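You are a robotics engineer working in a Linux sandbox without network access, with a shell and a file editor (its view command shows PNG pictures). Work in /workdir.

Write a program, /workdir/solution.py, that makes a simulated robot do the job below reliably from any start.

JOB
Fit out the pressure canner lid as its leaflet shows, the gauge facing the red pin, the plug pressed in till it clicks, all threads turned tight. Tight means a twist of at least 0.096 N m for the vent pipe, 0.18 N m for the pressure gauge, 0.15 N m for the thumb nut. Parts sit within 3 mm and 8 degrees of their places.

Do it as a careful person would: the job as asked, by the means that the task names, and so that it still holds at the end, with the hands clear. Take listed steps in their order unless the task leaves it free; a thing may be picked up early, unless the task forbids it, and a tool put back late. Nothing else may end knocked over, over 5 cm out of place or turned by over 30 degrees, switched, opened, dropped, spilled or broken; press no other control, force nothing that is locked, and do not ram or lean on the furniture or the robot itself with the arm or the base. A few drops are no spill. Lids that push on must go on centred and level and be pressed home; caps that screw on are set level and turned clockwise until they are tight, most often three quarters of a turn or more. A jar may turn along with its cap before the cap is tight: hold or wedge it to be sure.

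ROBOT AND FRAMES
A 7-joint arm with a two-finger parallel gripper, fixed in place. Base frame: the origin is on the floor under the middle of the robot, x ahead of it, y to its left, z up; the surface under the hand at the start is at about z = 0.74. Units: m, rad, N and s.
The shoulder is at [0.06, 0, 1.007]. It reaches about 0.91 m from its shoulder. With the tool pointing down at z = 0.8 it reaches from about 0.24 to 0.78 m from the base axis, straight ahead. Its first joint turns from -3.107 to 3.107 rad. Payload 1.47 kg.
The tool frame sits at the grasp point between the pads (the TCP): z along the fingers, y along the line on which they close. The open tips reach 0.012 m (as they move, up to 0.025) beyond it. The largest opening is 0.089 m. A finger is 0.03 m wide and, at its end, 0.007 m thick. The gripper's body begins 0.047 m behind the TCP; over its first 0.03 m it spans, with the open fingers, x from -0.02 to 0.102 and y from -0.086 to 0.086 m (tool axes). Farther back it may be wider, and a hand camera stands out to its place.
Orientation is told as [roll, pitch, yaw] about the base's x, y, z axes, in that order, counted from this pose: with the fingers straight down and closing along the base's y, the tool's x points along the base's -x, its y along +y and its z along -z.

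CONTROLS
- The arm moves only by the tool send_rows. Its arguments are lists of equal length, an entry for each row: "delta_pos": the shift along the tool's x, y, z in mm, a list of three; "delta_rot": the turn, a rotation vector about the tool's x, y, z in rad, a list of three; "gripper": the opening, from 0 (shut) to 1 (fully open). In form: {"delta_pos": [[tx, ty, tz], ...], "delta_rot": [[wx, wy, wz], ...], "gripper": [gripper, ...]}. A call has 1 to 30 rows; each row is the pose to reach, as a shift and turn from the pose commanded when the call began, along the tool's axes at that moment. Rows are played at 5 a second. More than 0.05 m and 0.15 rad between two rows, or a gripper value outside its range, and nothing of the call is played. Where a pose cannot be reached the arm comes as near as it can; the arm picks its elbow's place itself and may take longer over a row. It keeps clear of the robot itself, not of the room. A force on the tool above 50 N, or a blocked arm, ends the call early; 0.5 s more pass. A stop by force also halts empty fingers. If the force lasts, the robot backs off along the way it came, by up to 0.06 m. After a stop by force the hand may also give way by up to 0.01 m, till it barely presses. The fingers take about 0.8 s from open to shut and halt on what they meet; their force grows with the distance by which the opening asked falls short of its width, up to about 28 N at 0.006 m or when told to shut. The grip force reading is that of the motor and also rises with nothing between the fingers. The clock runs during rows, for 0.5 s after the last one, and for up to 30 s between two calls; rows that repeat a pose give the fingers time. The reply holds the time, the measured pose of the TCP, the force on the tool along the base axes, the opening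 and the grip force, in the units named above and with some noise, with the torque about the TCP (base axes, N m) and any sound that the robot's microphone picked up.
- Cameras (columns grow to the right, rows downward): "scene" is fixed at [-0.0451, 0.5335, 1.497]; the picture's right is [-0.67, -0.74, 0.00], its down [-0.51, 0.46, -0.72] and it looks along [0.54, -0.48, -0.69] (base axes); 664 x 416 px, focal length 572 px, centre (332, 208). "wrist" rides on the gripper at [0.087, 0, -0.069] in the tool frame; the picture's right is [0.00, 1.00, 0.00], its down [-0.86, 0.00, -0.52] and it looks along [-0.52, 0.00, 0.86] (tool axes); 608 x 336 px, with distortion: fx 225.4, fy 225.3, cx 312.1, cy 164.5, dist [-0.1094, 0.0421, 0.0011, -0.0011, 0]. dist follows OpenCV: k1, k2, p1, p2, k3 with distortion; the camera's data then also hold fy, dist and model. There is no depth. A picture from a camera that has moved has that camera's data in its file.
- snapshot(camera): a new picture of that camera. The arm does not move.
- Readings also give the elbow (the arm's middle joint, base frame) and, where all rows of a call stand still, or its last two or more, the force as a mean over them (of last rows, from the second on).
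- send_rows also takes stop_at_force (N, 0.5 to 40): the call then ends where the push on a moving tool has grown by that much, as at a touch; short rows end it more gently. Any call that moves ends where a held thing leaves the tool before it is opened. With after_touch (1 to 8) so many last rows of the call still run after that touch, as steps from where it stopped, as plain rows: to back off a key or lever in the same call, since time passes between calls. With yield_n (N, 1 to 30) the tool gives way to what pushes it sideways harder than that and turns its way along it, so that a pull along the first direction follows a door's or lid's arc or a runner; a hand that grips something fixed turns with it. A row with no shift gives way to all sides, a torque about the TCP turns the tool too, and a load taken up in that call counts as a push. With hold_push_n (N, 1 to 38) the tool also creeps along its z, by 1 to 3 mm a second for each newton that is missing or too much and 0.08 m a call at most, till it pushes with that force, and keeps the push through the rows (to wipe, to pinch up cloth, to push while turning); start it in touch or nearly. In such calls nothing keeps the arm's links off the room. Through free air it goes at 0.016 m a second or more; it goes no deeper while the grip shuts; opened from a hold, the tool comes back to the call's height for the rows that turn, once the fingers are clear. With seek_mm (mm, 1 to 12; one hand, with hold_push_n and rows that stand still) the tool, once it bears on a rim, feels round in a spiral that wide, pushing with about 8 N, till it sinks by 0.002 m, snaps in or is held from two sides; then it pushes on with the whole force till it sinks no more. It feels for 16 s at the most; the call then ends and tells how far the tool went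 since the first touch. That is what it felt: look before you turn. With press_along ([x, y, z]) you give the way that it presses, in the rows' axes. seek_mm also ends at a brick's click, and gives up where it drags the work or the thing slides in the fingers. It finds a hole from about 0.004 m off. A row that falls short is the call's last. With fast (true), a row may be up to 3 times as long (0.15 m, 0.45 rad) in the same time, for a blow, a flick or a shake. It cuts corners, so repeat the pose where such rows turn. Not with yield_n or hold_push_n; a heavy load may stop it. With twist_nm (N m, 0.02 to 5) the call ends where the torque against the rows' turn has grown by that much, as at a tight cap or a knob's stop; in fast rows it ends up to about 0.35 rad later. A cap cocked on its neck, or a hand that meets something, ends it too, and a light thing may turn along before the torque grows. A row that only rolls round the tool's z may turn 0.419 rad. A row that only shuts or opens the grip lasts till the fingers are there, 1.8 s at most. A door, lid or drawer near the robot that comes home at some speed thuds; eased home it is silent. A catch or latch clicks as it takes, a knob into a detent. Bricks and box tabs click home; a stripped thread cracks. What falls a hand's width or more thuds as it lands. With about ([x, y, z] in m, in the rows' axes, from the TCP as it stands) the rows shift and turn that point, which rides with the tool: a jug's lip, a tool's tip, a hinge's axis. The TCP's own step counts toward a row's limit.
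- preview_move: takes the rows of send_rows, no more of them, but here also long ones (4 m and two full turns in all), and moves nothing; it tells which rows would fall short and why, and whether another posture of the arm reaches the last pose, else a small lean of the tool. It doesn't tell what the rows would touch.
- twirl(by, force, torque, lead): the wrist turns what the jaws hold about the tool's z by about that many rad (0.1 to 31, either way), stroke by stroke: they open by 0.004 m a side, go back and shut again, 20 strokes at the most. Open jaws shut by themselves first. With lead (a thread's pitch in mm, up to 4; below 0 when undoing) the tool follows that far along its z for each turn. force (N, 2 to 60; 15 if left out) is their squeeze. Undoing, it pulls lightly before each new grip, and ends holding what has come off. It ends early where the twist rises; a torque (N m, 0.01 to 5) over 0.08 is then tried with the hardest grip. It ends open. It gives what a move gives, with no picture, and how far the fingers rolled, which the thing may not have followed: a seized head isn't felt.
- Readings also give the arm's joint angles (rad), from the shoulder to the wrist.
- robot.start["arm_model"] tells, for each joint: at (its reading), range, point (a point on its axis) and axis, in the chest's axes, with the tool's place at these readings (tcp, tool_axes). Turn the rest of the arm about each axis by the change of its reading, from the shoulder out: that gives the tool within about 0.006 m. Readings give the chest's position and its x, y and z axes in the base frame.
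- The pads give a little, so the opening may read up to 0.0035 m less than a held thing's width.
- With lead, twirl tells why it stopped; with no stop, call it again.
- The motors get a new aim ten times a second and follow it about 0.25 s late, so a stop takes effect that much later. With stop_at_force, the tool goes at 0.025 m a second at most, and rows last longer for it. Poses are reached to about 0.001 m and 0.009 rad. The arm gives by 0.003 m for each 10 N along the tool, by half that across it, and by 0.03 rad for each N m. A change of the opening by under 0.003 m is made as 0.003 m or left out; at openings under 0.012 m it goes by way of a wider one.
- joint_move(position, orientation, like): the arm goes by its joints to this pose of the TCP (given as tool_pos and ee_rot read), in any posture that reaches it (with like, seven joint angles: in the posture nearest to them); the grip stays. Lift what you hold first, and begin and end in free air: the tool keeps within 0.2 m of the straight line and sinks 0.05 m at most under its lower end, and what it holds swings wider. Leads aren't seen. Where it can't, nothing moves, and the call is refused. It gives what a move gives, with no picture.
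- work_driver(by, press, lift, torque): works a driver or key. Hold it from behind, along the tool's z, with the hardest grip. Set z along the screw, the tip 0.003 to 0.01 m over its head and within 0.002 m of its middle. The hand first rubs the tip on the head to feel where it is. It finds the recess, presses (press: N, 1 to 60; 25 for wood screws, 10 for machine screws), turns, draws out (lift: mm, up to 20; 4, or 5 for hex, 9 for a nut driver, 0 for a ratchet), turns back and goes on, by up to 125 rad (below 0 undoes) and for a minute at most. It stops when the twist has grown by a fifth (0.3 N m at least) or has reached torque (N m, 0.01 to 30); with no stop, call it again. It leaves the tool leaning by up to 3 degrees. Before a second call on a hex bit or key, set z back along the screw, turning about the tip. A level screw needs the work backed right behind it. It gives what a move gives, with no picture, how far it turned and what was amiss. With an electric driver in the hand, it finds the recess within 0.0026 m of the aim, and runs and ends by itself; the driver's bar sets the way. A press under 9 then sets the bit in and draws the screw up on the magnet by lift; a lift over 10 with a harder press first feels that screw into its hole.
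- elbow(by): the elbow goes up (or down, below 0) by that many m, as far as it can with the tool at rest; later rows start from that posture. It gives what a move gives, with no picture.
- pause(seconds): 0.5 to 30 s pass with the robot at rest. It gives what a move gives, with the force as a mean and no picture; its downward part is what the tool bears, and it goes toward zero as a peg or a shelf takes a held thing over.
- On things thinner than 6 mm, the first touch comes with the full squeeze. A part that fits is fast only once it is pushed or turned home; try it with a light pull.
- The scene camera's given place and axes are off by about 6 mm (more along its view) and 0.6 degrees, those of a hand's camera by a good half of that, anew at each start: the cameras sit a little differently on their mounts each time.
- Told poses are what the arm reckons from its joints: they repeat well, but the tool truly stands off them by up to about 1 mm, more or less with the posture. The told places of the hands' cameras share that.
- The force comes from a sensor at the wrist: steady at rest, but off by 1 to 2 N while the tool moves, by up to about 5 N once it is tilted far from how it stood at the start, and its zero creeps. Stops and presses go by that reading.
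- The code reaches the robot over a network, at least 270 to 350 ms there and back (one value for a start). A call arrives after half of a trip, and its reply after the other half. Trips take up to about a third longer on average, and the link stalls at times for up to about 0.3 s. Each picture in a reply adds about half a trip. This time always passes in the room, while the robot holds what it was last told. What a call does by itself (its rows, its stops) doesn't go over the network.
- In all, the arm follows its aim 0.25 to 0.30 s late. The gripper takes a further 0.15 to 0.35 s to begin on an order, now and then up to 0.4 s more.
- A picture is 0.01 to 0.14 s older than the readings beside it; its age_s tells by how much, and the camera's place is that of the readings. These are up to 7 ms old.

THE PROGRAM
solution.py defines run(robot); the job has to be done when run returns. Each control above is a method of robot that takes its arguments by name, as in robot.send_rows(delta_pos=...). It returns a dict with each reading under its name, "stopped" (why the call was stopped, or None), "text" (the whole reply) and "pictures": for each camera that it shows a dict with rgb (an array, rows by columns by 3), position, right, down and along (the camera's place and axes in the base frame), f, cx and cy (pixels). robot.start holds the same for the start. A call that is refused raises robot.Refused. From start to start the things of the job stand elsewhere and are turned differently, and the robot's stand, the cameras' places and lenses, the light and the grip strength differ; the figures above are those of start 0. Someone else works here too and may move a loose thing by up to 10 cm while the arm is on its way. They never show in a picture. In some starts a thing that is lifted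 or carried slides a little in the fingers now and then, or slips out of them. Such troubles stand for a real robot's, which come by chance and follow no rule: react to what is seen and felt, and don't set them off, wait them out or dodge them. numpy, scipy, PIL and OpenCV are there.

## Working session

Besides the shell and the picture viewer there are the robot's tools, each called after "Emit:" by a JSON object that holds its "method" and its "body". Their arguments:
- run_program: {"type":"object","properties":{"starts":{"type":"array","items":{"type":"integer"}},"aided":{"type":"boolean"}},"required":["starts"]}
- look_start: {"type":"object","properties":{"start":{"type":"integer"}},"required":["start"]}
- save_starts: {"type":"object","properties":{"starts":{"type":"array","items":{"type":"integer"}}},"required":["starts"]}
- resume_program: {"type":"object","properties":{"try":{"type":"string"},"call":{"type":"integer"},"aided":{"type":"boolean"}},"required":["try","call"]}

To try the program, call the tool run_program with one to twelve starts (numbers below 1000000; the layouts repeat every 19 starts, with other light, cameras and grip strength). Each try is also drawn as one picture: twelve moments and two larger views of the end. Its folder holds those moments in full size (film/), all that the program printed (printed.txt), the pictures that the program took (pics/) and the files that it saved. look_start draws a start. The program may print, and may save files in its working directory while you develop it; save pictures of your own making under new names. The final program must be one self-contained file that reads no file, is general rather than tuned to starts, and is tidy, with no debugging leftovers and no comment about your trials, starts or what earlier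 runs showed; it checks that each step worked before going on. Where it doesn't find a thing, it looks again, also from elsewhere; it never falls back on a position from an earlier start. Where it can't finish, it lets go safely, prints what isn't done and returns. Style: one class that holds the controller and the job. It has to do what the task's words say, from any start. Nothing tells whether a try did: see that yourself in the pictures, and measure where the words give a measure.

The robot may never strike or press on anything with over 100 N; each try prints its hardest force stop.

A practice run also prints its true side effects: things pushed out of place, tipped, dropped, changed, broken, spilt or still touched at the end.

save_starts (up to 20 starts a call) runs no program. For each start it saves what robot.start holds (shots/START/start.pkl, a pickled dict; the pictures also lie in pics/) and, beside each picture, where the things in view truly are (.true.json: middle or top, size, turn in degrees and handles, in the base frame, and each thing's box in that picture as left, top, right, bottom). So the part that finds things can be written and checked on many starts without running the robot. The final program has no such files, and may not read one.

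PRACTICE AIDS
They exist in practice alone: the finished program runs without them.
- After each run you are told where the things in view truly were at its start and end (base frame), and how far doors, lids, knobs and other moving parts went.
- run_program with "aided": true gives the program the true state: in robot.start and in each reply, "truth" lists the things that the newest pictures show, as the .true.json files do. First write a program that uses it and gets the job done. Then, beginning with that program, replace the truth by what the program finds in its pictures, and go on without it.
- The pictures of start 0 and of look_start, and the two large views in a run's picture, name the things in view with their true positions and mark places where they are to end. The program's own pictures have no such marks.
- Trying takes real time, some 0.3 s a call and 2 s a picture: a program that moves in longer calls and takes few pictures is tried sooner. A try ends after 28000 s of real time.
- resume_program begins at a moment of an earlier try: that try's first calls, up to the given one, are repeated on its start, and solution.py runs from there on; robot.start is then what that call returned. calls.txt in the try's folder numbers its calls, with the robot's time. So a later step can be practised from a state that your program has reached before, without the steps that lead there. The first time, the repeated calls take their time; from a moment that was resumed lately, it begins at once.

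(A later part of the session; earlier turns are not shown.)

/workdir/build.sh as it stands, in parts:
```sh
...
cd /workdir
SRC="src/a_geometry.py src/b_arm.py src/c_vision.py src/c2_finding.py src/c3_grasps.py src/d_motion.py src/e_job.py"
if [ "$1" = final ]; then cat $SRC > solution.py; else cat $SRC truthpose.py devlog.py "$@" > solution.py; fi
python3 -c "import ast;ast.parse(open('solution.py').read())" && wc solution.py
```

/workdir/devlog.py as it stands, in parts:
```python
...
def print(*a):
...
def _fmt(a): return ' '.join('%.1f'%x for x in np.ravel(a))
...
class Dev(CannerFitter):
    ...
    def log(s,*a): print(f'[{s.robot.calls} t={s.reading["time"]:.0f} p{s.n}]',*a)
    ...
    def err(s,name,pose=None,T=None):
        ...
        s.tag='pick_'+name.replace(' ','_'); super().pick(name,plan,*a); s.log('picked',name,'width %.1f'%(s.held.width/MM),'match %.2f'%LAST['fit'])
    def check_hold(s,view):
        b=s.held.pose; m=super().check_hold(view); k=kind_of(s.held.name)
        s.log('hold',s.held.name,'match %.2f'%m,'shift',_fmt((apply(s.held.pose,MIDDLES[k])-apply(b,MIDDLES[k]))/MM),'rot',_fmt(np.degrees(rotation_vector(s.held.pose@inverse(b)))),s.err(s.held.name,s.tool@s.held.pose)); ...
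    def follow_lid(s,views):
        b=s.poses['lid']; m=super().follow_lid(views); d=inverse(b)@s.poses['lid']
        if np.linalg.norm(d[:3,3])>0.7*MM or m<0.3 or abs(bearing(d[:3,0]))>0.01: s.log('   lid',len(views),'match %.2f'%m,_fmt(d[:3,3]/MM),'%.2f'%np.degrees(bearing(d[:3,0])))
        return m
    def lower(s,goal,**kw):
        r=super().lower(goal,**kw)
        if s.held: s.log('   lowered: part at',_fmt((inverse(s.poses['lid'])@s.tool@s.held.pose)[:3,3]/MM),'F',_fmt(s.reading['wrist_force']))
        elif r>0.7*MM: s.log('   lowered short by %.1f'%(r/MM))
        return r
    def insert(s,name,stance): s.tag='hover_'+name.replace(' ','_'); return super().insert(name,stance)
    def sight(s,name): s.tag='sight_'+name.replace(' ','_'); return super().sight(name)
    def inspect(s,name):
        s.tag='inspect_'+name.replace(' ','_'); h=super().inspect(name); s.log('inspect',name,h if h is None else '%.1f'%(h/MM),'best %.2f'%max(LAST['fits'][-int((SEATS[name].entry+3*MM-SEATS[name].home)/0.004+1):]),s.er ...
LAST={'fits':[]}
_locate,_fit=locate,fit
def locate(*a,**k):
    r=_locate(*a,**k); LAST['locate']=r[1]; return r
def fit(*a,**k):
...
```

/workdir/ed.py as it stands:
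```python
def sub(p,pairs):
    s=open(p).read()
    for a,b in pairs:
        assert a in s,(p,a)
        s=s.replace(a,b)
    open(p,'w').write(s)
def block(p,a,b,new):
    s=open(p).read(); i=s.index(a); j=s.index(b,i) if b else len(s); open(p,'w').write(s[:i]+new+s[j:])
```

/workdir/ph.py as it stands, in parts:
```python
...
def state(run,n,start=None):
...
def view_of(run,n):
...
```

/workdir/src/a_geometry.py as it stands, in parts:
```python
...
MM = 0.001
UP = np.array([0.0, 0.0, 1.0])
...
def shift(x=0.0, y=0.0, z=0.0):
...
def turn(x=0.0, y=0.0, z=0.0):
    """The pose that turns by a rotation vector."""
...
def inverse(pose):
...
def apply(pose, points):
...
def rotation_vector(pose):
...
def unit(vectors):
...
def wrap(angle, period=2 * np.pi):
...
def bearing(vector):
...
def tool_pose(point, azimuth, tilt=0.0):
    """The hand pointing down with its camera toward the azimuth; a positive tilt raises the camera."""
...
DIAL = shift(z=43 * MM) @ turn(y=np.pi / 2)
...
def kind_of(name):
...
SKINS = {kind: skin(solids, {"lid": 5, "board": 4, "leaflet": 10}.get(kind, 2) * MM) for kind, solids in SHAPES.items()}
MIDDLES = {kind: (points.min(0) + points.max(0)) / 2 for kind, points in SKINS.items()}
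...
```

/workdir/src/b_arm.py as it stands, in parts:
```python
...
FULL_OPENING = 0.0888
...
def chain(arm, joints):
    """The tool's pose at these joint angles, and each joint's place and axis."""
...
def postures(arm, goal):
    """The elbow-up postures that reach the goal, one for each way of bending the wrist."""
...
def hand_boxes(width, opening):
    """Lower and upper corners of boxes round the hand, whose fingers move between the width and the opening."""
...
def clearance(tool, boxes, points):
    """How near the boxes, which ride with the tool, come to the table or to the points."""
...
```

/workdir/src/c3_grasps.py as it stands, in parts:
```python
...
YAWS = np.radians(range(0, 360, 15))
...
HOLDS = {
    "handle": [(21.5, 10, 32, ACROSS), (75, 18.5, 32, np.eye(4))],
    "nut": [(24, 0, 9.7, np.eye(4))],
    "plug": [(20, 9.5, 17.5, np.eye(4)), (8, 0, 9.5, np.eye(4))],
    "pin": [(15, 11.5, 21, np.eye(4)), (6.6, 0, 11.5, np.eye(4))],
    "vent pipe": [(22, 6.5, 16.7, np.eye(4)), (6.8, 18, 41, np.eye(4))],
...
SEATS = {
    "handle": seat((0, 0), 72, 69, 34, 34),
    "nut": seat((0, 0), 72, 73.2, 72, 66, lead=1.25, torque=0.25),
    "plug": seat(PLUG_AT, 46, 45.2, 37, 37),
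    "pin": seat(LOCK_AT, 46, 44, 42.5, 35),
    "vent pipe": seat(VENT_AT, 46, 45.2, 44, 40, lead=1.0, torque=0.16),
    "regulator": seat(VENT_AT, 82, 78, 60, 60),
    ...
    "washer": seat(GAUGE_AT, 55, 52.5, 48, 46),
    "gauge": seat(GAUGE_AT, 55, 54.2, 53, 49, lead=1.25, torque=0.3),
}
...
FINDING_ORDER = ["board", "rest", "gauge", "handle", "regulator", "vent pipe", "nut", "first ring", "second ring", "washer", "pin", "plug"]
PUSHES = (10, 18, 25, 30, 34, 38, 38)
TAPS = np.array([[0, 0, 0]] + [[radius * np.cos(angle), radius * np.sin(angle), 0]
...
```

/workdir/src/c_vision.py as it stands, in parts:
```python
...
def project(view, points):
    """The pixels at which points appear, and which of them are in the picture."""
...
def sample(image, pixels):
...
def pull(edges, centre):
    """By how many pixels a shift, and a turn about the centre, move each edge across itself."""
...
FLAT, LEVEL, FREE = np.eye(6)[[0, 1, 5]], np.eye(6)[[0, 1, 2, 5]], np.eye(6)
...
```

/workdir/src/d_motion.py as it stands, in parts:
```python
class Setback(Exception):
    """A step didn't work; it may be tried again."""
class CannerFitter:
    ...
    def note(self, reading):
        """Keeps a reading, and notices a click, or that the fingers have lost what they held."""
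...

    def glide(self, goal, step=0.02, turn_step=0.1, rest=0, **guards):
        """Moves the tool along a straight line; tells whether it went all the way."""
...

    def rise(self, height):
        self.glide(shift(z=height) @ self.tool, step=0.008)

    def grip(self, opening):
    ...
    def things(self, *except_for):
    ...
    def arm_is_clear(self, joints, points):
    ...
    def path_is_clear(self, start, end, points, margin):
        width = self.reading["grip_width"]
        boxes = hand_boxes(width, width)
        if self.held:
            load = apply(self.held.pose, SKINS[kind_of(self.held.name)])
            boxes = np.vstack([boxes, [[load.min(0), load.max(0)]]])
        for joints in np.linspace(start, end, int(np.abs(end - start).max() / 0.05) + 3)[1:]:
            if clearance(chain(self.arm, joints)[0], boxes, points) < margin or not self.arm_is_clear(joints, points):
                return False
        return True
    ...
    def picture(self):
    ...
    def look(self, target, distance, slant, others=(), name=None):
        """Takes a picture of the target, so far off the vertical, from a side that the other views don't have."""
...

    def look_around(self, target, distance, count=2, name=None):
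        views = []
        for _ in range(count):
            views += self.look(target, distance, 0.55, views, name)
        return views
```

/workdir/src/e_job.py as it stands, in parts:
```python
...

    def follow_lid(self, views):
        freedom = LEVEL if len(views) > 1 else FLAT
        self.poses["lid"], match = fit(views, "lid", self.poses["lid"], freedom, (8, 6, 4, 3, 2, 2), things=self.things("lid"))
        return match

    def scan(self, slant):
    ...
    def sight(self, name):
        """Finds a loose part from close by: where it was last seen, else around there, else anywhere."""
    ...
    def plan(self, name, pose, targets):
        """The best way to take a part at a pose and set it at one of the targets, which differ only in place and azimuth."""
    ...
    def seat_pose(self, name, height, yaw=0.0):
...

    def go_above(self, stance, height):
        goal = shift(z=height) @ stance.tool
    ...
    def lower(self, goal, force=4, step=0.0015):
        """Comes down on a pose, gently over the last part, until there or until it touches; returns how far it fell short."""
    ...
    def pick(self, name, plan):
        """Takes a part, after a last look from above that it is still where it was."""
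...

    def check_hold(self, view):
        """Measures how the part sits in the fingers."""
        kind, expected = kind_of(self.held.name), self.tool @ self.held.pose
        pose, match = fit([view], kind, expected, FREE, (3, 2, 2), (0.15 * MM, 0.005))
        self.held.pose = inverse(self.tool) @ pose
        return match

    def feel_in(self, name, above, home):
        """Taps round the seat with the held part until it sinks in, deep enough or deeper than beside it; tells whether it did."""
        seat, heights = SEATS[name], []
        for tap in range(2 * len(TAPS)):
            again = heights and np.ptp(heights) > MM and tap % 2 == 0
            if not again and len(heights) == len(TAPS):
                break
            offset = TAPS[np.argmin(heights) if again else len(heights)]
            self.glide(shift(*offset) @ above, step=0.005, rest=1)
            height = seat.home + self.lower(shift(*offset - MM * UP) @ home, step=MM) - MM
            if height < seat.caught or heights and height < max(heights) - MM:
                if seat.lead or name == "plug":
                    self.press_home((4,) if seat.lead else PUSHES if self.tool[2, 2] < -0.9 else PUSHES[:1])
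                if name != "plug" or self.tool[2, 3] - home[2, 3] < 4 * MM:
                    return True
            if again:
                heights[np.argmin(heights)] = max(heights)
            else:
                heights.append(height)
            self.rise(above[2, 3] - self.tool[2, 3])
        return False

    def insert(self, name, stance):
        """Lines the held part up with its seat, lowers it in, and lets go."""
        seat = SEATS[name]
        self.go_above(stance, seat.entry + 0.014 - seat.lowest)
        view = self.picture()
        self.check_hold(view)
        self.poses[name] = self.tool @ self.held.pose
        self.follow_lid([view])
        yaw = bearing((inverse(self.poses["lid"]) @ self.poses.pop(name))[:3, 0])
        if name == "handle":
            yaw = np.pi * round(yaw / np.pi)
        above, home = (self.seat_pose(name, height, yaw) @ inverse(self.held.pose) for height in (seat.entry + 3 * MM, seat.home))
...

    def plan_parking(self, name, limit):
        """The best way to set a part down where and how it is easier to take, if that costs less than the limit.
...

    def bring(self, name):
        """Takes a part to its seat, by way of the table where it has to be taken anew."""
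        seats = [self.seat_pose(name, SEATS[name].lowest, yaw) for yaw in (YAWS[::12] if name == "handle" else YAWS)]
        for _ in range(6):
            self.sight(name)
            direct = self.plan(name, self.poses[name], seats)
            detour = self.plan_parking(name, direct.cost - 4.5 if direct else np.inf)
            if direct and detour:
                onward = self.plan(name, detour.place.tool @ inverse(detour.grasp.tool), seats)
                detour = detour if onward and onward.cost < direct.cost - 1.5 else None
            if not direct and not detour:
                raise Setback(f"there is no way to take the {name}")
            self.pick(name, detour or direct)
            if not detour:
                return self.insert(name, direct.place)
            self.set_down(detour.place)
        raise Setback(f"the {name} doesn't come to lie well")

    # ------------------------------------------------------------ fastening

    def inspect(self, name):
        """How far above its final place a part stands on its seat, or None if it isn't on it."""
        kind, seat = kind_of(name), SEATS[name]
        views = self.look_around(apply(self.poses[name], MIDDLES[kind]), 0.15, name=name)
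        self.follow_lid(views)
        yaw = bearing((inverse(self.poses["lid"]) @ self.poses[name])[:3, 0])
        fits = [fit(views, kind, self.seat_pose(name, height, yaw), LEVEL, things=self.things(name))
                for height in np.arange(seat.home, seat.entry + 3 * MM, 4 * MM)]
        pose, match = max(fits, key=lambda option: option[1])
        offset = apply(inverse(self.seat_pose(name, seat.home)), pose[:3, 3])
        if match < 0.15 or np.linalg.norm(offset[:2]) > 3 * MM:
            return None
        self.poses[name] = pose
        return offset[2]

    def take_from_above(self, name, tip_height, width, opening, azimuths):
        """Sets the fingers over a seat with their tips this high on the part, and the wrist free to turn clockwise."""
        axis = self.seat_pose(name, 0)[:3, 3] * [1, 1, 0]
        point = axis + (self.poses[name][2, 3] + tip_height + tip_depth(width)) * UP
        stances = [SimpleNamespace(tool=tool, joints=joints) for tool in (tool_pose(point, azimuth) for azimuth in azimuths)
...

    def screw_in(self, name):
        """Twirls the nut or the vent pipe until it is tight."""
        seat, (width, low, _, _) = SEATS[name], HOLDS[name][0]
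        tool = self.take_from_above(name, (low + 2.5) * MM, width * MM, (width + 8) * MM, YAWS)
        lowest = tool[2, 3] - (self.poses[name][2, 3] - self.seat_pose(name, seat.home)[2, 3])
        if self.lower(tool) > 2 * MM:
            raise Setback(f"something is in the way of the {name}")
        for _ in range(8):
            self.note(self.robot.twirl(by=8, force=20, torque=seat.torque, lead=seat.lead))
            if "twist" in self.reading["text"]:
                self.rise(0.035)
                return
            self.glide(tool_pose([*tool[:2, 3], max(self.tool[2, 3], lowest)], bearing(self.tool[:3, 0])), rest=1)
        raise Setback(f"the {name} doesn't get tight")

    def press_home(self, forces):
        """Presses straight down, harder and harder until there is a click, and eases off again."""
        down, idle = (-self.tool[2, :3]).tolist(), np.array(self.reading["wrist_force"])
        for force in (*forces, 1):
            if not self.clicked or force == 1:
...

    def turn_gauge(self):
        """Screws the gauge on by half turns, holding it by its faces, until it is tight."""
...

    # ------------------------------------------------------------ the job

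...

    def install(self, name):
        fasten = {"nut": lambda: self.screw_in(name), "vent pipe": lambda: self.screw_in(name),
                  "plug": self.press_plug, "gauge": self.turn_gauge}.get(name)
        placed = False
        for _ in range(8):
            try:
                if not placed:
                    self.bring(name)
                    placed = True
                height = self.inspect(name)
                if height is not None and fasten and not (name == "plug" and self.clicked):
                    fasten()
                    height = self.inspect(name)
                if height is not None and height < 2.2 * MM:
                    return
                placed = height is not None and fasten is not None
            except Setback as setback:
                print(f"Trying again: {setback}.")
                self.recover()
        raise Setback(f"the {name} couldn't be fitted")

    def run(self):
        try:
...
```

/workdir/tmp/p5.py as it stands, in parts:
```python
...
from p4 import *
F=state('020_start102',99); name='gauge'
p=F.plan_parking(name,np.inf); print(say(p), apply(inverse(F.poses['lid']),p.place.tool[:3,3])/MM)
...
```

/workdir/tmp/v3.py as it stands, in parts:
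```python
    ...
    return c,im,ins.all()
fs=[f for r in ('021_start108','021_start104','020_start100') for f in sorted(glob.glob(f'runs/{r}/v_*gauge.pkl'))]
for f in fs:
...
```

```bash
cd /workdir && cp -r src tmp/src_021 && cat > tmp/edit1.py <<'EOF'
from ed import *
D='src/d_motion.py'; J='src/e_job.py'; G='src/c3_grasps.py'; C='src/c2_finding.py'
block(D,'    def glide(','    def rise(','''    def follow(self, poses, **guards):
        """Moves the tool through these poses, a row for each; tells whether it went all the way."""
        moves = [inverse(self.tool) @ pose for pose in poses]
        self.note(self.robot.send_rows(delta_pos=[(move[:3, 3] / MM).tolist() for move in moves],
                                       delta_rot=[rotation_vector(move).tolist() for move in moves],
                                       gripper=[self.opening / FULL_OPENING] * len(moves), **guards))
        return not self.reading["stopped"] and np.linalg.norm((self.tool - poses[-1])[:3, 3]) < 3 * MM

    def glide(self, goal, step=0.02, turn_step=0.1, rest=0, **guards):
        """Moves the tool along a straight line, and rests there for some rows; tells whether it went all the way."""
        start, move = self.tool, inverse(self.tool) @ goal
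        offset, spin = move[:3, 3], rotation_vector(move)
        rows = int(np.clip(np.ceil(max(np.linalg.norm(offset) / step, np.linalg.norm(spin) / turn_step)), 1, 30 - rest))
        shares = np.minimum(np.arange(1, rows + rest + 1) / rows, 1)
        return self.follow([start @ shift(*share * offset) @ turn(*share * spin) for share in shares], **guards)

    def aim(self, part):
        """Brings the held part finely to a pose. The joints stick over short steps, so each try comes round in a loop."""
        side = unit(np.cross(UP, part[:3, 3]))
        self.glide(part @ inverse(self.held.pose), step=0.005)
        for attempt in range(5):
            miss = (self.tool @ self.held.pose - part)[:3, 3]
            if attempt and np.linalg.norm(miss[:2]) < 0.3 * MM:
                return
            goal = shift(*0.2 * miss) @ part @ inverse(self.held.pose)
            self.follow([shift(*(aside * side + above * UP) * MM) @ goal for aside, above in AIMING_LOOP])

''')
sub(D,[('''        boxes = hand_boxes(width, width)
        if self.held:
            load = apply(self.held.pose, SKINS[kind_of(self.held.name)])
            boxes = np.vstack([boxes, [[load.min(0), load.max(0)]]])
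        for joints in np.linspace(start, end, int(np.abs(end - start).max() / 0.05) + 3)[1:]:
            if clearance(chain(self.arm, joints)[0], boxes, points) < margin or not self.arm_is_clear(joints, points):
''','''        bodies = [(np.eye(4), hand_boxes(width, width))]
        if self.held:
            load = SKINS[kind_of(self.held.name)]
            bodies.append((self.held.pose, np.array([[load.min(0), load.max(0)]])))
        for joints in np.linspace(start, end, int(np.abs(end - start).max() / 0.05) + 3)[1:]:
            tool = chain(self.arm, joints)[0]
            if any(clearance(tool @ pose, boxes, points) < margin for pose, boxes in bodies) or not self.arm_is_clear(joints, points):
'''),
('''    def look_around(self, target, distance, count=2, name=None):
        views = []
        for _ in range(count):
            views += self.look(target, distance, 0.55, views, name)''','''    def look_around(self, target, distance, count=2, name=None, slant=0.55):
        views = []
        for _ in range(count):
            views += self.look(target, distance, slant, views, name)''')])
block(G,'TAPS = ',None,'''AIMING_LOOP = (3, 4), (3, 4), (1.5, 4), (0, 4), (0, 3), (0, 1.5), (0, 0), (0, 0)
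TAPS = np.array([[0, 0, 0]] + [[radius * np.cos(angle), radius * np.sin(angle), 0] for radius, first in ((0.9, 0), (1.6, 30), (2, 0))
                               for angle in np.radians(first + np.array([0, 180, 60, 240, 120, 300]))]) * MM
''')
sub(G,[('"nut": seat((0, 0), 72, 73.2,','"nut": seat((0, 0), 72, 72,'),('VENT_AT, 46, 45.2, 44,','VENT_AT, 46, 44, 44,'),('55, 54.2, 53','55, 53, 53')])
open(C,'a').write('''

def print_on(views, gauge):
    """Above zero where the views show the dial's fine dark print on the gauge's front, below zero where it is on its back."""
    x, y = np.mgrid[-21.5:22, -21.5:22] * MM
    evidence = 0.0
    for view, side in itertools.product(views, (1, -1)):
        face = apply(gauge @ DIAL, np.dstack([x, y, np.full_like(x, side * 0.01)]))
        facing = side * gauge[:3, 0] @ unit(view.camera[:3, 3] - face.mean((0, 1)))
        grey = sample(view.rgb, project(view, face)[0]).mean(2)
        detail = cv2.morphologyEx(grey, cv2.MORPH_BLACKHAT, np.ones((7, 7))) / (grey + 10)
        evidence += side * max(facing - 0.2, 0) * (detail[np.hypot(x, y) < 0.017].mean() - 0.035)
    return evidence
''')
sub(J,[('''        freedom = LEVEL if len(views) > 1 else FLAT
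        self.poses["lid"], match = fit(views, "lid", self.poses["lid"], freedom, (8, 6, 4, 3, 2, 2), things=self.things("lid"))
        return match
''','''        """Measures anew where the lid stands, with what is on it; tells how well it matches the views."""
        freedom = LEVEL if len(views) > 1 else FLAT
        lid, match = fit(views, "lid", self.poses["lid"], freedom, (8, 6, 4, 3, 2, 2), things=self.things("lid"))
        move = lid @ inverse(self.poses["lid"])
        for name in ["lid", *filter(self.is_seated, SEATS)]:
            self.poses[name] = move @ self.poses[name]
        return match
'''),
('''    def go_above(self''','''    def on_seat(self, name, pose):
        """A pose as seen from a part's seat: how far off its axis, how high above the table, and how turned on the lid."""
        pose = inverse(self.seat_pose(name, 0)) @ pose
        return SimpleNamespace(off=np.linalg.norm(pose[:2, 3]), height=pose[2, 3], yaw=bearing(pose[:3, 0]))

    def is_seated(self, name):
        place = name in self.poses and self.on_seat(name, self.poses[name])
        return place and place.off < 3 * MM and place.height > SEATS[name].home - 5 * MM and self.poses[name][2, 2] > 0.95

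    def go_above(self''')])
block(J,'    def check_hold(','    def plan_parking(','''    def check_hold(self, view):
        """Measures how the part sits in the fingers; it may have slid down them, as they stand now or as they took it."""
        held, options = self.held, []
        ways = {tuple(np.round(-tool[2, :3] * [1, 0, 1], 1)) for tool in (self.tool, held.origin.tool)}
        for slide in [np.zeros(3), *(np.array(way) * length * MM for way in ways for length in (1.5, 3, 4.5, 6))]:
            pose, match = fit([view], kind_of(held.name), self.tool @ shift(*slide) @ held.pose, FREE, (2, 2), (0.15 * MM, 0.005))
            options.append((match if slide.any() else max(1.9 * match, 0.22), pose))
        held.pose = inverse(self.tool) @ max(options, key=lambda option: option[0])[1]

    def engages(self):
        """Turns the held part a little clockwise; tells whether its thread then withstands a light pull."""
        axis = (self.tool @ self.held.pose)[:3, 3]
        self.glide(shift(*axis) @ turn(z=-0.1) @ shift(*-axis) @ self.tool, turn_step=0.03, rest=3)
        before = self.reading["wrist_force"][2]
        for _ in range(3):
            self.glide(shift(z=1.5 * MM) @ self.tool, rest=3)
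            if self.reading["wrist_force"][2] < before - 2.5:
                return True
        return False

    def feel_in(self, name, yaw):
        """Taps round the seat with the held part until it is in; tells whether it is.

        A thread draws its part in from some way off. Other parts are in where they sink deep enough, or deeper than beside it.
        """
        seat, heights = SEATS[name], []
        taps = 2.5 * TAPS[:7] if seat.lead else TAPS
        for tap in range(len(taps) + 4):
            again = heights and not seat.lead and np.ptp(heights) > MM and tap % 2 == 0
            if not again and len(heights) == len(taps):
                break
            self.aim(shift(*taps[np.argmin(heights) if again else len(heights)]) @ self.seat_pose(name, seat.entry + 5 * MM, yaw))
            above = self.tool
            self.lower(shift(z=seat.home - seat.entry - 8 * MM) @ above, step=MM)
            height = self.on_seat(name, self.tool @ self.held.pose).height
            if self.engages() if seat.lead else height < max([seat.caught + MM, *heights]) - MM:
                if name == "plug":
                    self.press_home(PUSHES if self.tool[2, 2] < -0.9 else PUSHES[:1])
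                if name != "plug" or self.clicked or self.on_seat(name, self.tool @ self.held.pose).height < seat.home + 4.5 * MM:
                    return True
            if again:
                heights[np.argmin(heights)] = max(heights)
            else:
                heights.append(height)
            self.rise(above[2, 3] - self.tool[2, 3])
        return False

    def insert(self, name, stance, yaw=None):
        """Lines the held part up with its seat, at the yaw that it has or at the given one, and lowers it in."""
        seat = SEATS[name]
        self.go_above(stance, seat.entry + 0.014 - seat.lowest)
        for _ in range(2):
            view = self.picture()
            self.check_hold(view)
            self.poses[name] = self.tool @ self.held.pose
            self.follow_lid([view])
            own_yaw = self.on_seat(name, self.poses.pop(name)).yaw
            if self.feel_in(name, np.pi * round(own_yaw / np.pi) if name == "handle" else own_yaw if yaw is None else yaw):
                return
            self.rise(0.009)
        raise Setback(f"the {name} doesn't go into its place")

''')
block(J,'    def bring(','    # ------------------------------------------------------------ fastening','''    def bring(self, name):
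        """Takes a part to its seat, by way of the table where it has to be taken anew."""
        seat = SEATS[name]
        for _ in range(6):
            if not self.is_seated(name):
                self.sight(name)
            seats = [self.seat_pose(name, seat.lowest, yaw) for yaw in (YAWS[::12] if name == "handle" else YAWS)]
            direct = self.plan(name, self.poses[name], seats)
            detour = self.plan_parking(name, direct.cost - 4.5 if direct else np.inf)
            if direct and detour:
                onward = self.plan(name, detour.place.tool @ inverse(detour.grasp.tool), seats)
                detour = detour if onward and onward.cost < direct.cost - 1.5 else None
            if not direct and not detour:
                raise Setback(f"there is no way to take the {name}")
            self.pick(name, detour or direct)
            if detour:
                self.set_down(detour.place)
                continue
            self.insert(name, direct.place)
            place = self.on_seat(name, self.tool @ self.held.pose)
            self.let_go()
            self.poses[name] = self.seat_pose(name, seat.lowest if seat.lead else max(place.height, seat.home), place.yaw)
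            return
        raise Setback(f"the {name} doesn't come to lie well")

''')
block(J,'    def inspect(','    def take_from_above(','''    def inspect(self, name):
        """Looks how high a part stands on its seat; where it isn't seen there, it is taken to have fallen off."""
        kind, seat, views = kind_of(name), SEATS[name], []
        for slant in (0.55, 0.8):
            views += self.look_around(apply(self.poses[name], MIDDLES[kind]), 0.15, 2, name, slant)
            self.follow_lid(views)
            yaw = self.on_seat(name, self.poses[name]).yaw
            fits = [fit(views, kind, self.seat_pose(name, height, yaw), LEVEL, (3, 2, 2), (0.5 * MM, 0.1), things=self.things(name))
                    for height in np.arange(seat.home, seat.entry + 3 * MM, 2.5 * MM)]
            pose, match = max(fits, key=lambda option: option[1])
            if match > 0.17 and self.on_seat(name, pose).off < 2.5 * MM:
                self.poses[name] = pose
                return
        self.poses[name] = self.seat_pose(name, 0)

    def is_home(self, name):
        return self.is_seated(name) and self.on_seat(name, self.poses[name]).height < SEATS[name].home + 2.2 * MM

''')
block(J,'    def screw_in(','    def press_home(','''    def screw_in(self, name):
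        """Twirls the nut or the vent pipe until it is tight, and until it proves so once more."""
        seat, (width, low, _, _), tight = SEATS[name], HOLDS[name][0], False
        tool = self.take_from_above(name, (low + 2.5) * MM, width * MM, (width + 8) * MM, YAWS)
        lowest = tool[2, 3] - (self.on_seat(name, self.poses[name]).height - seat.home)
        if self.lower(tool) > 2 * MM:
            raise Setback(f"something is in the way of the {name}")
        for _ in range(10):
            self.note(self.robot.twirl(by=8, force=20, torque=seat.torque, lead=seat.lead))
            was_tight, tight = tight, "rose to the torque" in (self.reading["stopped"] or "")
            if was_tight and tight and self.reading["fingers rolled"] < 1:
                self.rise(0.035)
                return
            if "hold nothing" in (self.reading["stopped"] or ""):
                break
            self.glide(tool_pose([*tool[:2, 3], max(self.tool[2, 3], lowest)], bearing(self.tool[:3, 0])), rest=1)
        raise Setback(f"the {name} doesn't get tight")

''')
block(J,'    def turn_gauge(','    # ------------------------------------------------------------ the job','''    def wind_gauge(self, way):
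        """Turns the gauge by half turns, holding it by its faces: clockwise (1) until it is tight, or back (-1) until it comes off."""
        seat = SEATS["gauge"]
        for _ in range(12):
            if abs(self.grip(0) - 0.02) > 4 * MM:
                raise Setback("the fingers missed the gauge")
            start, stroke = self.tool, way * np.clip(2.8 - way * self.joints[6], 0.1, np.pi)
            place = inverse(start) @ self.poses["gauge"]
            goals = [tool_pose(start[:3, 3] - angle / (2 * np.pi) * seat.lead * MM * UP, bearing(start[:3, 0]) - angle)
                     for angle in (stroke / 2, stroke)]
            free = all(self.glide(goal, turn_step=0.06, twist_nm=seat.torque if way > 0 else 1) for goal in goals)
            self.poses["gauge"] = self.tool @ place
            if not free if way > 0 else self.glide(shift(z=0.009) @ self.tool, step=MM, stop_at_force=7):
                return place
            self.grip(0.074)
            for _ in range(2):
                self.glide(tool_pose([*start[:2, 3], goals[1][2, 3]], bearing(self.tool[:3, 0]) + way * np.pi / 2), turn_step=0.3, rest=1)
        raise Setback("the gauge doesn't get tight" if way > 0 else "the gauge doesn't come off")

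    def turn_gauge(self):
        """Screws the gauge on, facing the pin. It gets tight after whole turns, so it is lifted off and started facing that way."""
        seat, start_yaw = SEATS["gauge"], np.pi + 0.03
        if print_on(self.look_around(apply(self.poses["gauge"], MIDDLES["gauge"]), 0.16, 3, "gauge", 0.9), self.poses["gauge"]) < 0:
            self.poses["gauge"] = self.poses["gauge"] @ turn(z=np.pi)
        for _ in range(3):
            yaw = bearing(self.poses["gauge"][:3, 0])
            tool = self.take_from_above("gauge", 0.038, 0.02, 0.074, [yaw + np.pi / 2, yaw - np.pi / 2])
            if self.lower(tool) > 2 * MM:
                raise Setback("something is in the way of the gauge")
            hold = self.wind_gauge(-1)
            hold[:3, :3] = np.round(hold[:3, :3])
            hold[:2, 3] = 0
            facing = self.seat_pose("gauge", seat.lowest, start_yaw) @ inverse(hold)
            stance = SimpleNamespace(tool=facing, joints=postures(self.arm, facing)[0])
            grasp = SimpleNamespace(tool=inverse(hold), way=None, width=0.02, opening=0.034, centre=MIDDLES["gauge"], cover=0.02)
            self.held = SimpleNamespace(name="gauge", pose=hold, width=self.reading["grip_width"], grasp=grasp, origin=stance)
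            del self.poses["gauge"]
            self.insert("gauge", stance, start_yaw)
            self.poses["gauge"], self.held = self.tool @ self.held.pose, None
            self.rise(-1.5 * MM)
            hold = self.wind_gauge(1)
            self.grip(0.034)
            yaw = bearing((self.tool @ np.round(hold))[:3, 0])
            self.rise(0.045)
            self.follow_lid([self.picture()])
            error = wrap(yaw - bearing(self.poses["lid"][:3, 0]) - np.pi)
            self.poses["gauge"] = self.seat_pose("gauge", seat.home, np.pi + error)
            if abs(error) < 0.1:
                return
            start_yaw -= error
        raise Setback("the gauge doesn't come to face the pin")

''')
block(J,'    def install(','    def run(self)','''    def install(self, name):
        """Brings a part, fastens it, and makes sure that it sits where it should."""
        fasten = {"nut": lambda: self.screw_in(name), "vent pipe": lambda: self.screw_in(name),
                  "plug": self.press_plug, "gauge": self.turn_gauge}.get(name)
        for attempt in range(8):
            try:
                if attempt and self.is_seated(name):
                    self.inspect(name)
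                if not self.is_seated(name) or not fasten and not self.is_home(name):
                    self.bring(name)
                if fasten and not (name == "plug" and self.clicked):
                    fasten()
                if not (kind_of(name) in FELT_ONLY and self.is_home(name)):
                    self.inspect(name)
                if self.is_home(name):
                    return
            except Setback as setback:
                print(f"Trying again: {setback}.")
                self.recover()
        raise Setback(f"the {name} couldn't be fitted")

''')
sub(G,[('PUSHES = ','FELT_ONLY = "ring", "washer", "gauge"  # too like the lid to be measured on it in a picture\nPUSHES = ')])
EOF
python3 tmp/edit1.py; grep -n "lowest" src/e_job.py | head -20
```

```text
257:        self.go_above(stance, seat.entry + 0.014 - seat.lowest)
293:            seats = [self.seat_pose(name, seat.lowest, yaw) for yaw in (YAWS[::12] if name == "handle" else YAWS)]
308:            self.poses[name] = self.seat_pose(name, seat.lowest if seat.lead else max(place.height, seat.home), place.yaw)
348:        lowest = tool[2, 3] - (self.on_seat(name, self.poses[name]).height - seat.home)
359:            self.glide(tool_pose([*tool[:2, 3], max(self.tool[2, 3], lowest)], bearing(self.tool[:3, 0])), rest=1)
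411:            facing = self.seat_pose("gauge", seat.lowest, start_yaw) @ inverse(hold)
```

```bash
cd /workdir && cat > tmp/edit2.py <<'EOF'
from ed import *
J='src/e_job.py'
sub(J,[('''                if attempt and self.is_seated(name):''','''                if attempt and self.is_seated(name) and name != "gauge":'''),
('''            if abs(self.grip(0) - 0.02) > 4 * MM:
                raise''','''            if self.grip(0) < 0.016:
                self.poses["gauge"] = self.seat_pose("gauge", 0)
                raise''')])
L='devlog.py'
block(L,'    def check_hold(','    def follow_lid(','''    def check_hold(s,view):
        b=s.held.pose; super().check_hold(view); k=kind_of(s.held.name)
        s.log('hold',s.held.name,'shift',_fmt((apply(s.held.pose,MIDDLES[k])-apply(b,MIDDLES[k]))/MM),s.err(s.held.name,s.tool@s.held.pose))
    def aim(s,part):
        c=s.robot.calls; super().aim(part); s.aimed='aim %d: %.2f'%(s.robot.calls-c-1,np.linalg.norm((s.tool@s.held.pose-part)[:2,3])/MM)
    def engages(s):
        c=s.robot.calls; r=super().engages(); s.log('   engages',r,s.robot.calls-c-1,'F',_fmt(s.reading['wrist_force'])); return r
    def wind_gauge(s,way):
        s.tag='wind_gauge'; r=super().wind_gauge(way); s.log('wound',way,'yaw %.1f'%np.degrees(s.on_seat('gauge',s.poses['gauge']).yaw)); return r
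    def install(s,name):
        super().install(name); s.log('DONE',name,s.err(name),'yaw %.1f'%np.degrees(s.on_seat(name,s.poses[name]).yaw),name=='gauge' and 'true yaw %.0f'%np.degrees(bearing((inverse(s.known['lid'][0])@s.known['gauge'][0])[:3,0])) if s.T else '')
''')
sub(L,[("_fmt(s.reading['wrist_force']))\n        elif","_fmt(s.reading['wrist_force']),s.__dict__.pop('aimed',''))\n        elif"),
("def insert(s,name,stance): s.tag='hover_'+name.replace(' ','_'); return super().insert(name,stance)","def insert(s,name,*a): s.tag='hover_'+name.replace(' ','_'); return super().insert(name,*a)")])
block(L,'    def inspect(','LAST=','''    def inspect(s,name):
        s.tag='inspect_'+name.replace(' ','_'); n=s.n; super().inspect(name); s.log('inspect',name,s.n-n,'%.1f'%((s.on_seat(name,s.poses[name]).height-SEATS[name].home)/MM),'best %.2f'%max(LAST['fits'][-int((SEATS[name].entry+3*MM-SEATS[name].home)/0.0025+1):]),s.err(name))
_print_on=print_on
def print_on(*a):
    r=_print_on(*a); print('   print %.4f'%r); return r
''')
EOF
python3 tmp/edit2.py
cat > tmp/i1.py <<'EOF'
from ph import *
def insp(F,views,name,yaw):
    kind,seat=kind_of(name),SEATS[name]
    fits=[fit(views,kind,F.seat_pose(name,h,yaw),LEVEL,(3,2,2),(0.5*MM,0.1),things=F.things(name)) for h in np.arange(seat.home,seat.entry+3*MM,2.5*MM)]
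    p,m=max(fits,key=lambda o:o[1]); o=F.on_seat(name,p); return f'{m:.2f} h {(o.height-seat.home)/MM:5.1f} off {o.off/MM:.1f}'
out=[]
for run in ('020_start100','020_start102','021_start100','021_start104','021_start108'):
    fs=sorted(glob.glob(f'runs/{run}/v_*inspect*.pkl')); prev=None
    for f in fs[::2]:
        n=int(f.split('v_')[1][:3]); name=f.split('inspect_')[1][:-4].replace('_',' ')
        try: views=[view_of(run,n),view_of(run,n+1)]
        except: continue
        F=state(run,n); F.follow_lid(views); yaw=F.on_seat(name,F.poses[name]).yaw
        s=f'{name:12s} {run[:3]} {run[-3:]} there: '+insp(F,views,name,yaw)
        if prev and prev[0]!=name:
            F.poses['lid']=prev[2]; s+='   absent: '+insp(F,prev[1],name,yaw)
        out.append(s); prev=(name,views,F.poses['lid'])
print('\n'.join(sorted(out)))
EOF
OMP_NUM_THREADS=1 python3 tmp/i1.py
```

```text
first ring   020 100 there: 0.21 h   2.3 off 0.2   absent: 0.15 h  14.9 off 0.3
first ring   020 102 there: 0.23 h   0.1 off 1.2   absent: 0.16 h  14.5 off 0.2
first ring   021 100 there: 0.18 h   0.1 off 0.5   absent: 0.15 h  12.7 off 0.5
first ring   021 104 there: 0.21 h  -0.1 off 1.2   absent: 0.14 h  12.6 off 0.4
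first ring   021 108 there: 0.25 h  -0.4 off 1.2   absent: 0.14 h  12.6 off 0.1
gauge        021 108 there: 0.14 h  -0.3 off 0.2
gauge        021 108 there: 0.18 h   7.3 off 0.7   absent: 0.06 h  -0.2 off 0.2
gauge        021 108 there: 0.19 h   4.9 off 0.7
handle       020 100 there: 0.34 h   0.4 off 0.2
handle       020 102 there: 0.31 h   0.3 off 0.3
handle       021 100 there: 0.33 h   0.2 off 0.7
handle       021 104 there: 0.32 h   0.2 off 0.8
handle       021 108 there: 0.33 h   0.2 off 0.4
nut          020 100 there: 0.47 h   2.0 off 0.6
nut          020 100 there: 0.48 h   3.0 off 1.5
nut          020 100 there: 0.49 h   5.0 off 0.1   absent: 0.02 h   2.5 off 0.0
nut          020 102 there: 0.52 h   6.4 off 0.2   absent: 0.02 h   0.0 off 0.0
nut          020 102 there: 0.53 h   3.1 off 1.4
nut          020 102 there: 0.59 h  -0.1 off 0.2
nut          021 100 there: 0.41 h   5.0 off 0.2
nut          021 100 there: 0.46 h  -0.3 off 0.4
nut          021 100 there: 0.47 h   5.0 off 0.1   absent: 0.02 h  -0.0 off 0.0
nut          021 104 there: 0.38 h   5.3 off 0.5   absent: 0.02 h   2.5 off 0.0
nut          021 104 there: 0.42 h   3.1 off 1.3
nut          021 104 there: 0.48 h  -0.1 off 0.2
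nut          021 108 there: 0.38 h   2.7 off 0.9
nut          021 108 there: 0.42 h   7.0 off 0.2   absent: 0.02 h   2.5 off 0.0
nut          021 108 there: 0.47 h   2.1 off 0.4
pin          020 100 there: 0.67 h  -0.0 off 0.5   absent: 0.02 h   2.5 off 0.0
pin          020 102 there: 0.68 h  -0.1 off 0.2   absent: 0.03 h  10.0 off 0.0
pin          021 100 there: 0.66 h  -0.3 off 0.5   absent: 0.02 h   2.5 off 0.0
pin          021 104 there: 0.67 h  -0.1 off 0.6   absent: 0.02 h   5.0 off 0.0
pin          021 108 there: 0.75 h   0.2 off 0.3   absent: 0.02 h   7.5 off 0.0
plug         020 100 there: 0.66 h   1.8 off 0.8   absent: 0.07 h   9.9 off 0.1
plug         020 100 there: 0.66 h  -0.2 off 0.1
plug         020 102 there: 0.65 h   0.1 off 0.2   absent: 0.03 h   5.0 off 0.0
plug         021 100 there: 0.64 h  -0.2 off 0.2
plug         021 100 there: 0.66 h   0.3 off 0.4   absent: 0.07 h   9.7 off 0.4
plug         021 104 there: 0.63 h  -0.0 off 0.2   absent: 0.03 h   5.0 off 0.0
plug         021 108 there: 0.72 h   0.2 off 0.3   absent: 0.07 h   9.7 off 0.4
regulator    020 100 there: 0.21 h  -0.1 off 0.1   absent: 0.04 h  15.0 off 0.0
regulator    020 102 there: 0.35 h   0.4 off 0.5   absent: 0.05 h  17.5 off 0.7
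regulator    021 100 there: 0.30 h   0.0 off 0.2   absent: 0.04 h   2.5 off 0.1
regulator    021 104 there: 0.34 h   0.4 off 1.5   absent: 0.03 h  -0.0 off 0.1
regulator    021 108 there: 0.34 h   0.4 off 0.7   absent: 0.04 h   7.6 off 0.1
second ring  020 100 there: 0.20 h  -0.6 off 1.1   absent: 0.15 h   4.9 off 0.2
second ring  020 102 there: 0.24 h  -0.1 off 0.6   absent: 0.14 h   5.0 off 0.1
second ring  021 100 there: 0.19 h   0.2 off 0.2   absent: 0.11 h   4.9 off 0.3
second ring  021 104 there: 0.23 h  -0.2 off 0.4   absent: 0.10 h   4.9 off 0.5
second ring  021 108 there: 0.21 h  -0.2 off 1.3   absent: 0.12 h   4.6 off 0.1
vent pipe    020 100 there: 0.40 h   2.4 off 0.5
vent pipe    020 100 there: 0.42 h   4.6 off 0.4   absent: 0.03 h   5.0 off 0.0
vent pipe    020 100 there: 0.42 h  -0.2 off 0.4
vent pipe    020 102 there: 0.32 h  -0.0 off 0.3
vent pipe    020 102 there: 0.36 h   4.6 off 0.1   absent: 0.03 h   5.0 off 0.0
vent pipe    021 100 there: 0.35 h   0.3 off 0.9
vent pipe    021 100 there: 0.38 h  -0.2 off 0.4
vent pipe    021 100 there: 0.42 h   2.4 off 0.2   absent: 0.03 h   2.5 off 0.0
vent pipe    021 104 there: 0.29 h  -0.0 off 0.5
vent pipe    021 104 there: 0.39 h   3.0 off 0.6   absent: 0.02 h   7.5 off 0.0
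vent pipe    021 108 there: 0.36 h   4.7 off 0.1   absent: 0.02 h  -0.0 off 0.0
vent pipe    021 108 there: 0.42 h  -0.1 off 0.4
washer       020 100 there: 0.27 h  -0.3 off 0.7   absent: 0.31 h   0.0 off 0.1
washer       020 102 there: 0.31 h  -0.3 off 0.2   absent: 0.34 h  -0.2 off 0.2
washer       021 104 there: 0.32 h  -0.3 off 1.0   absent: 0.37 h  -0.5 off 0.6
washer       021 108 there: 0.31 h  -0.4 off 0.6   absent: 0.38 h  -0.5 off 0.3
```

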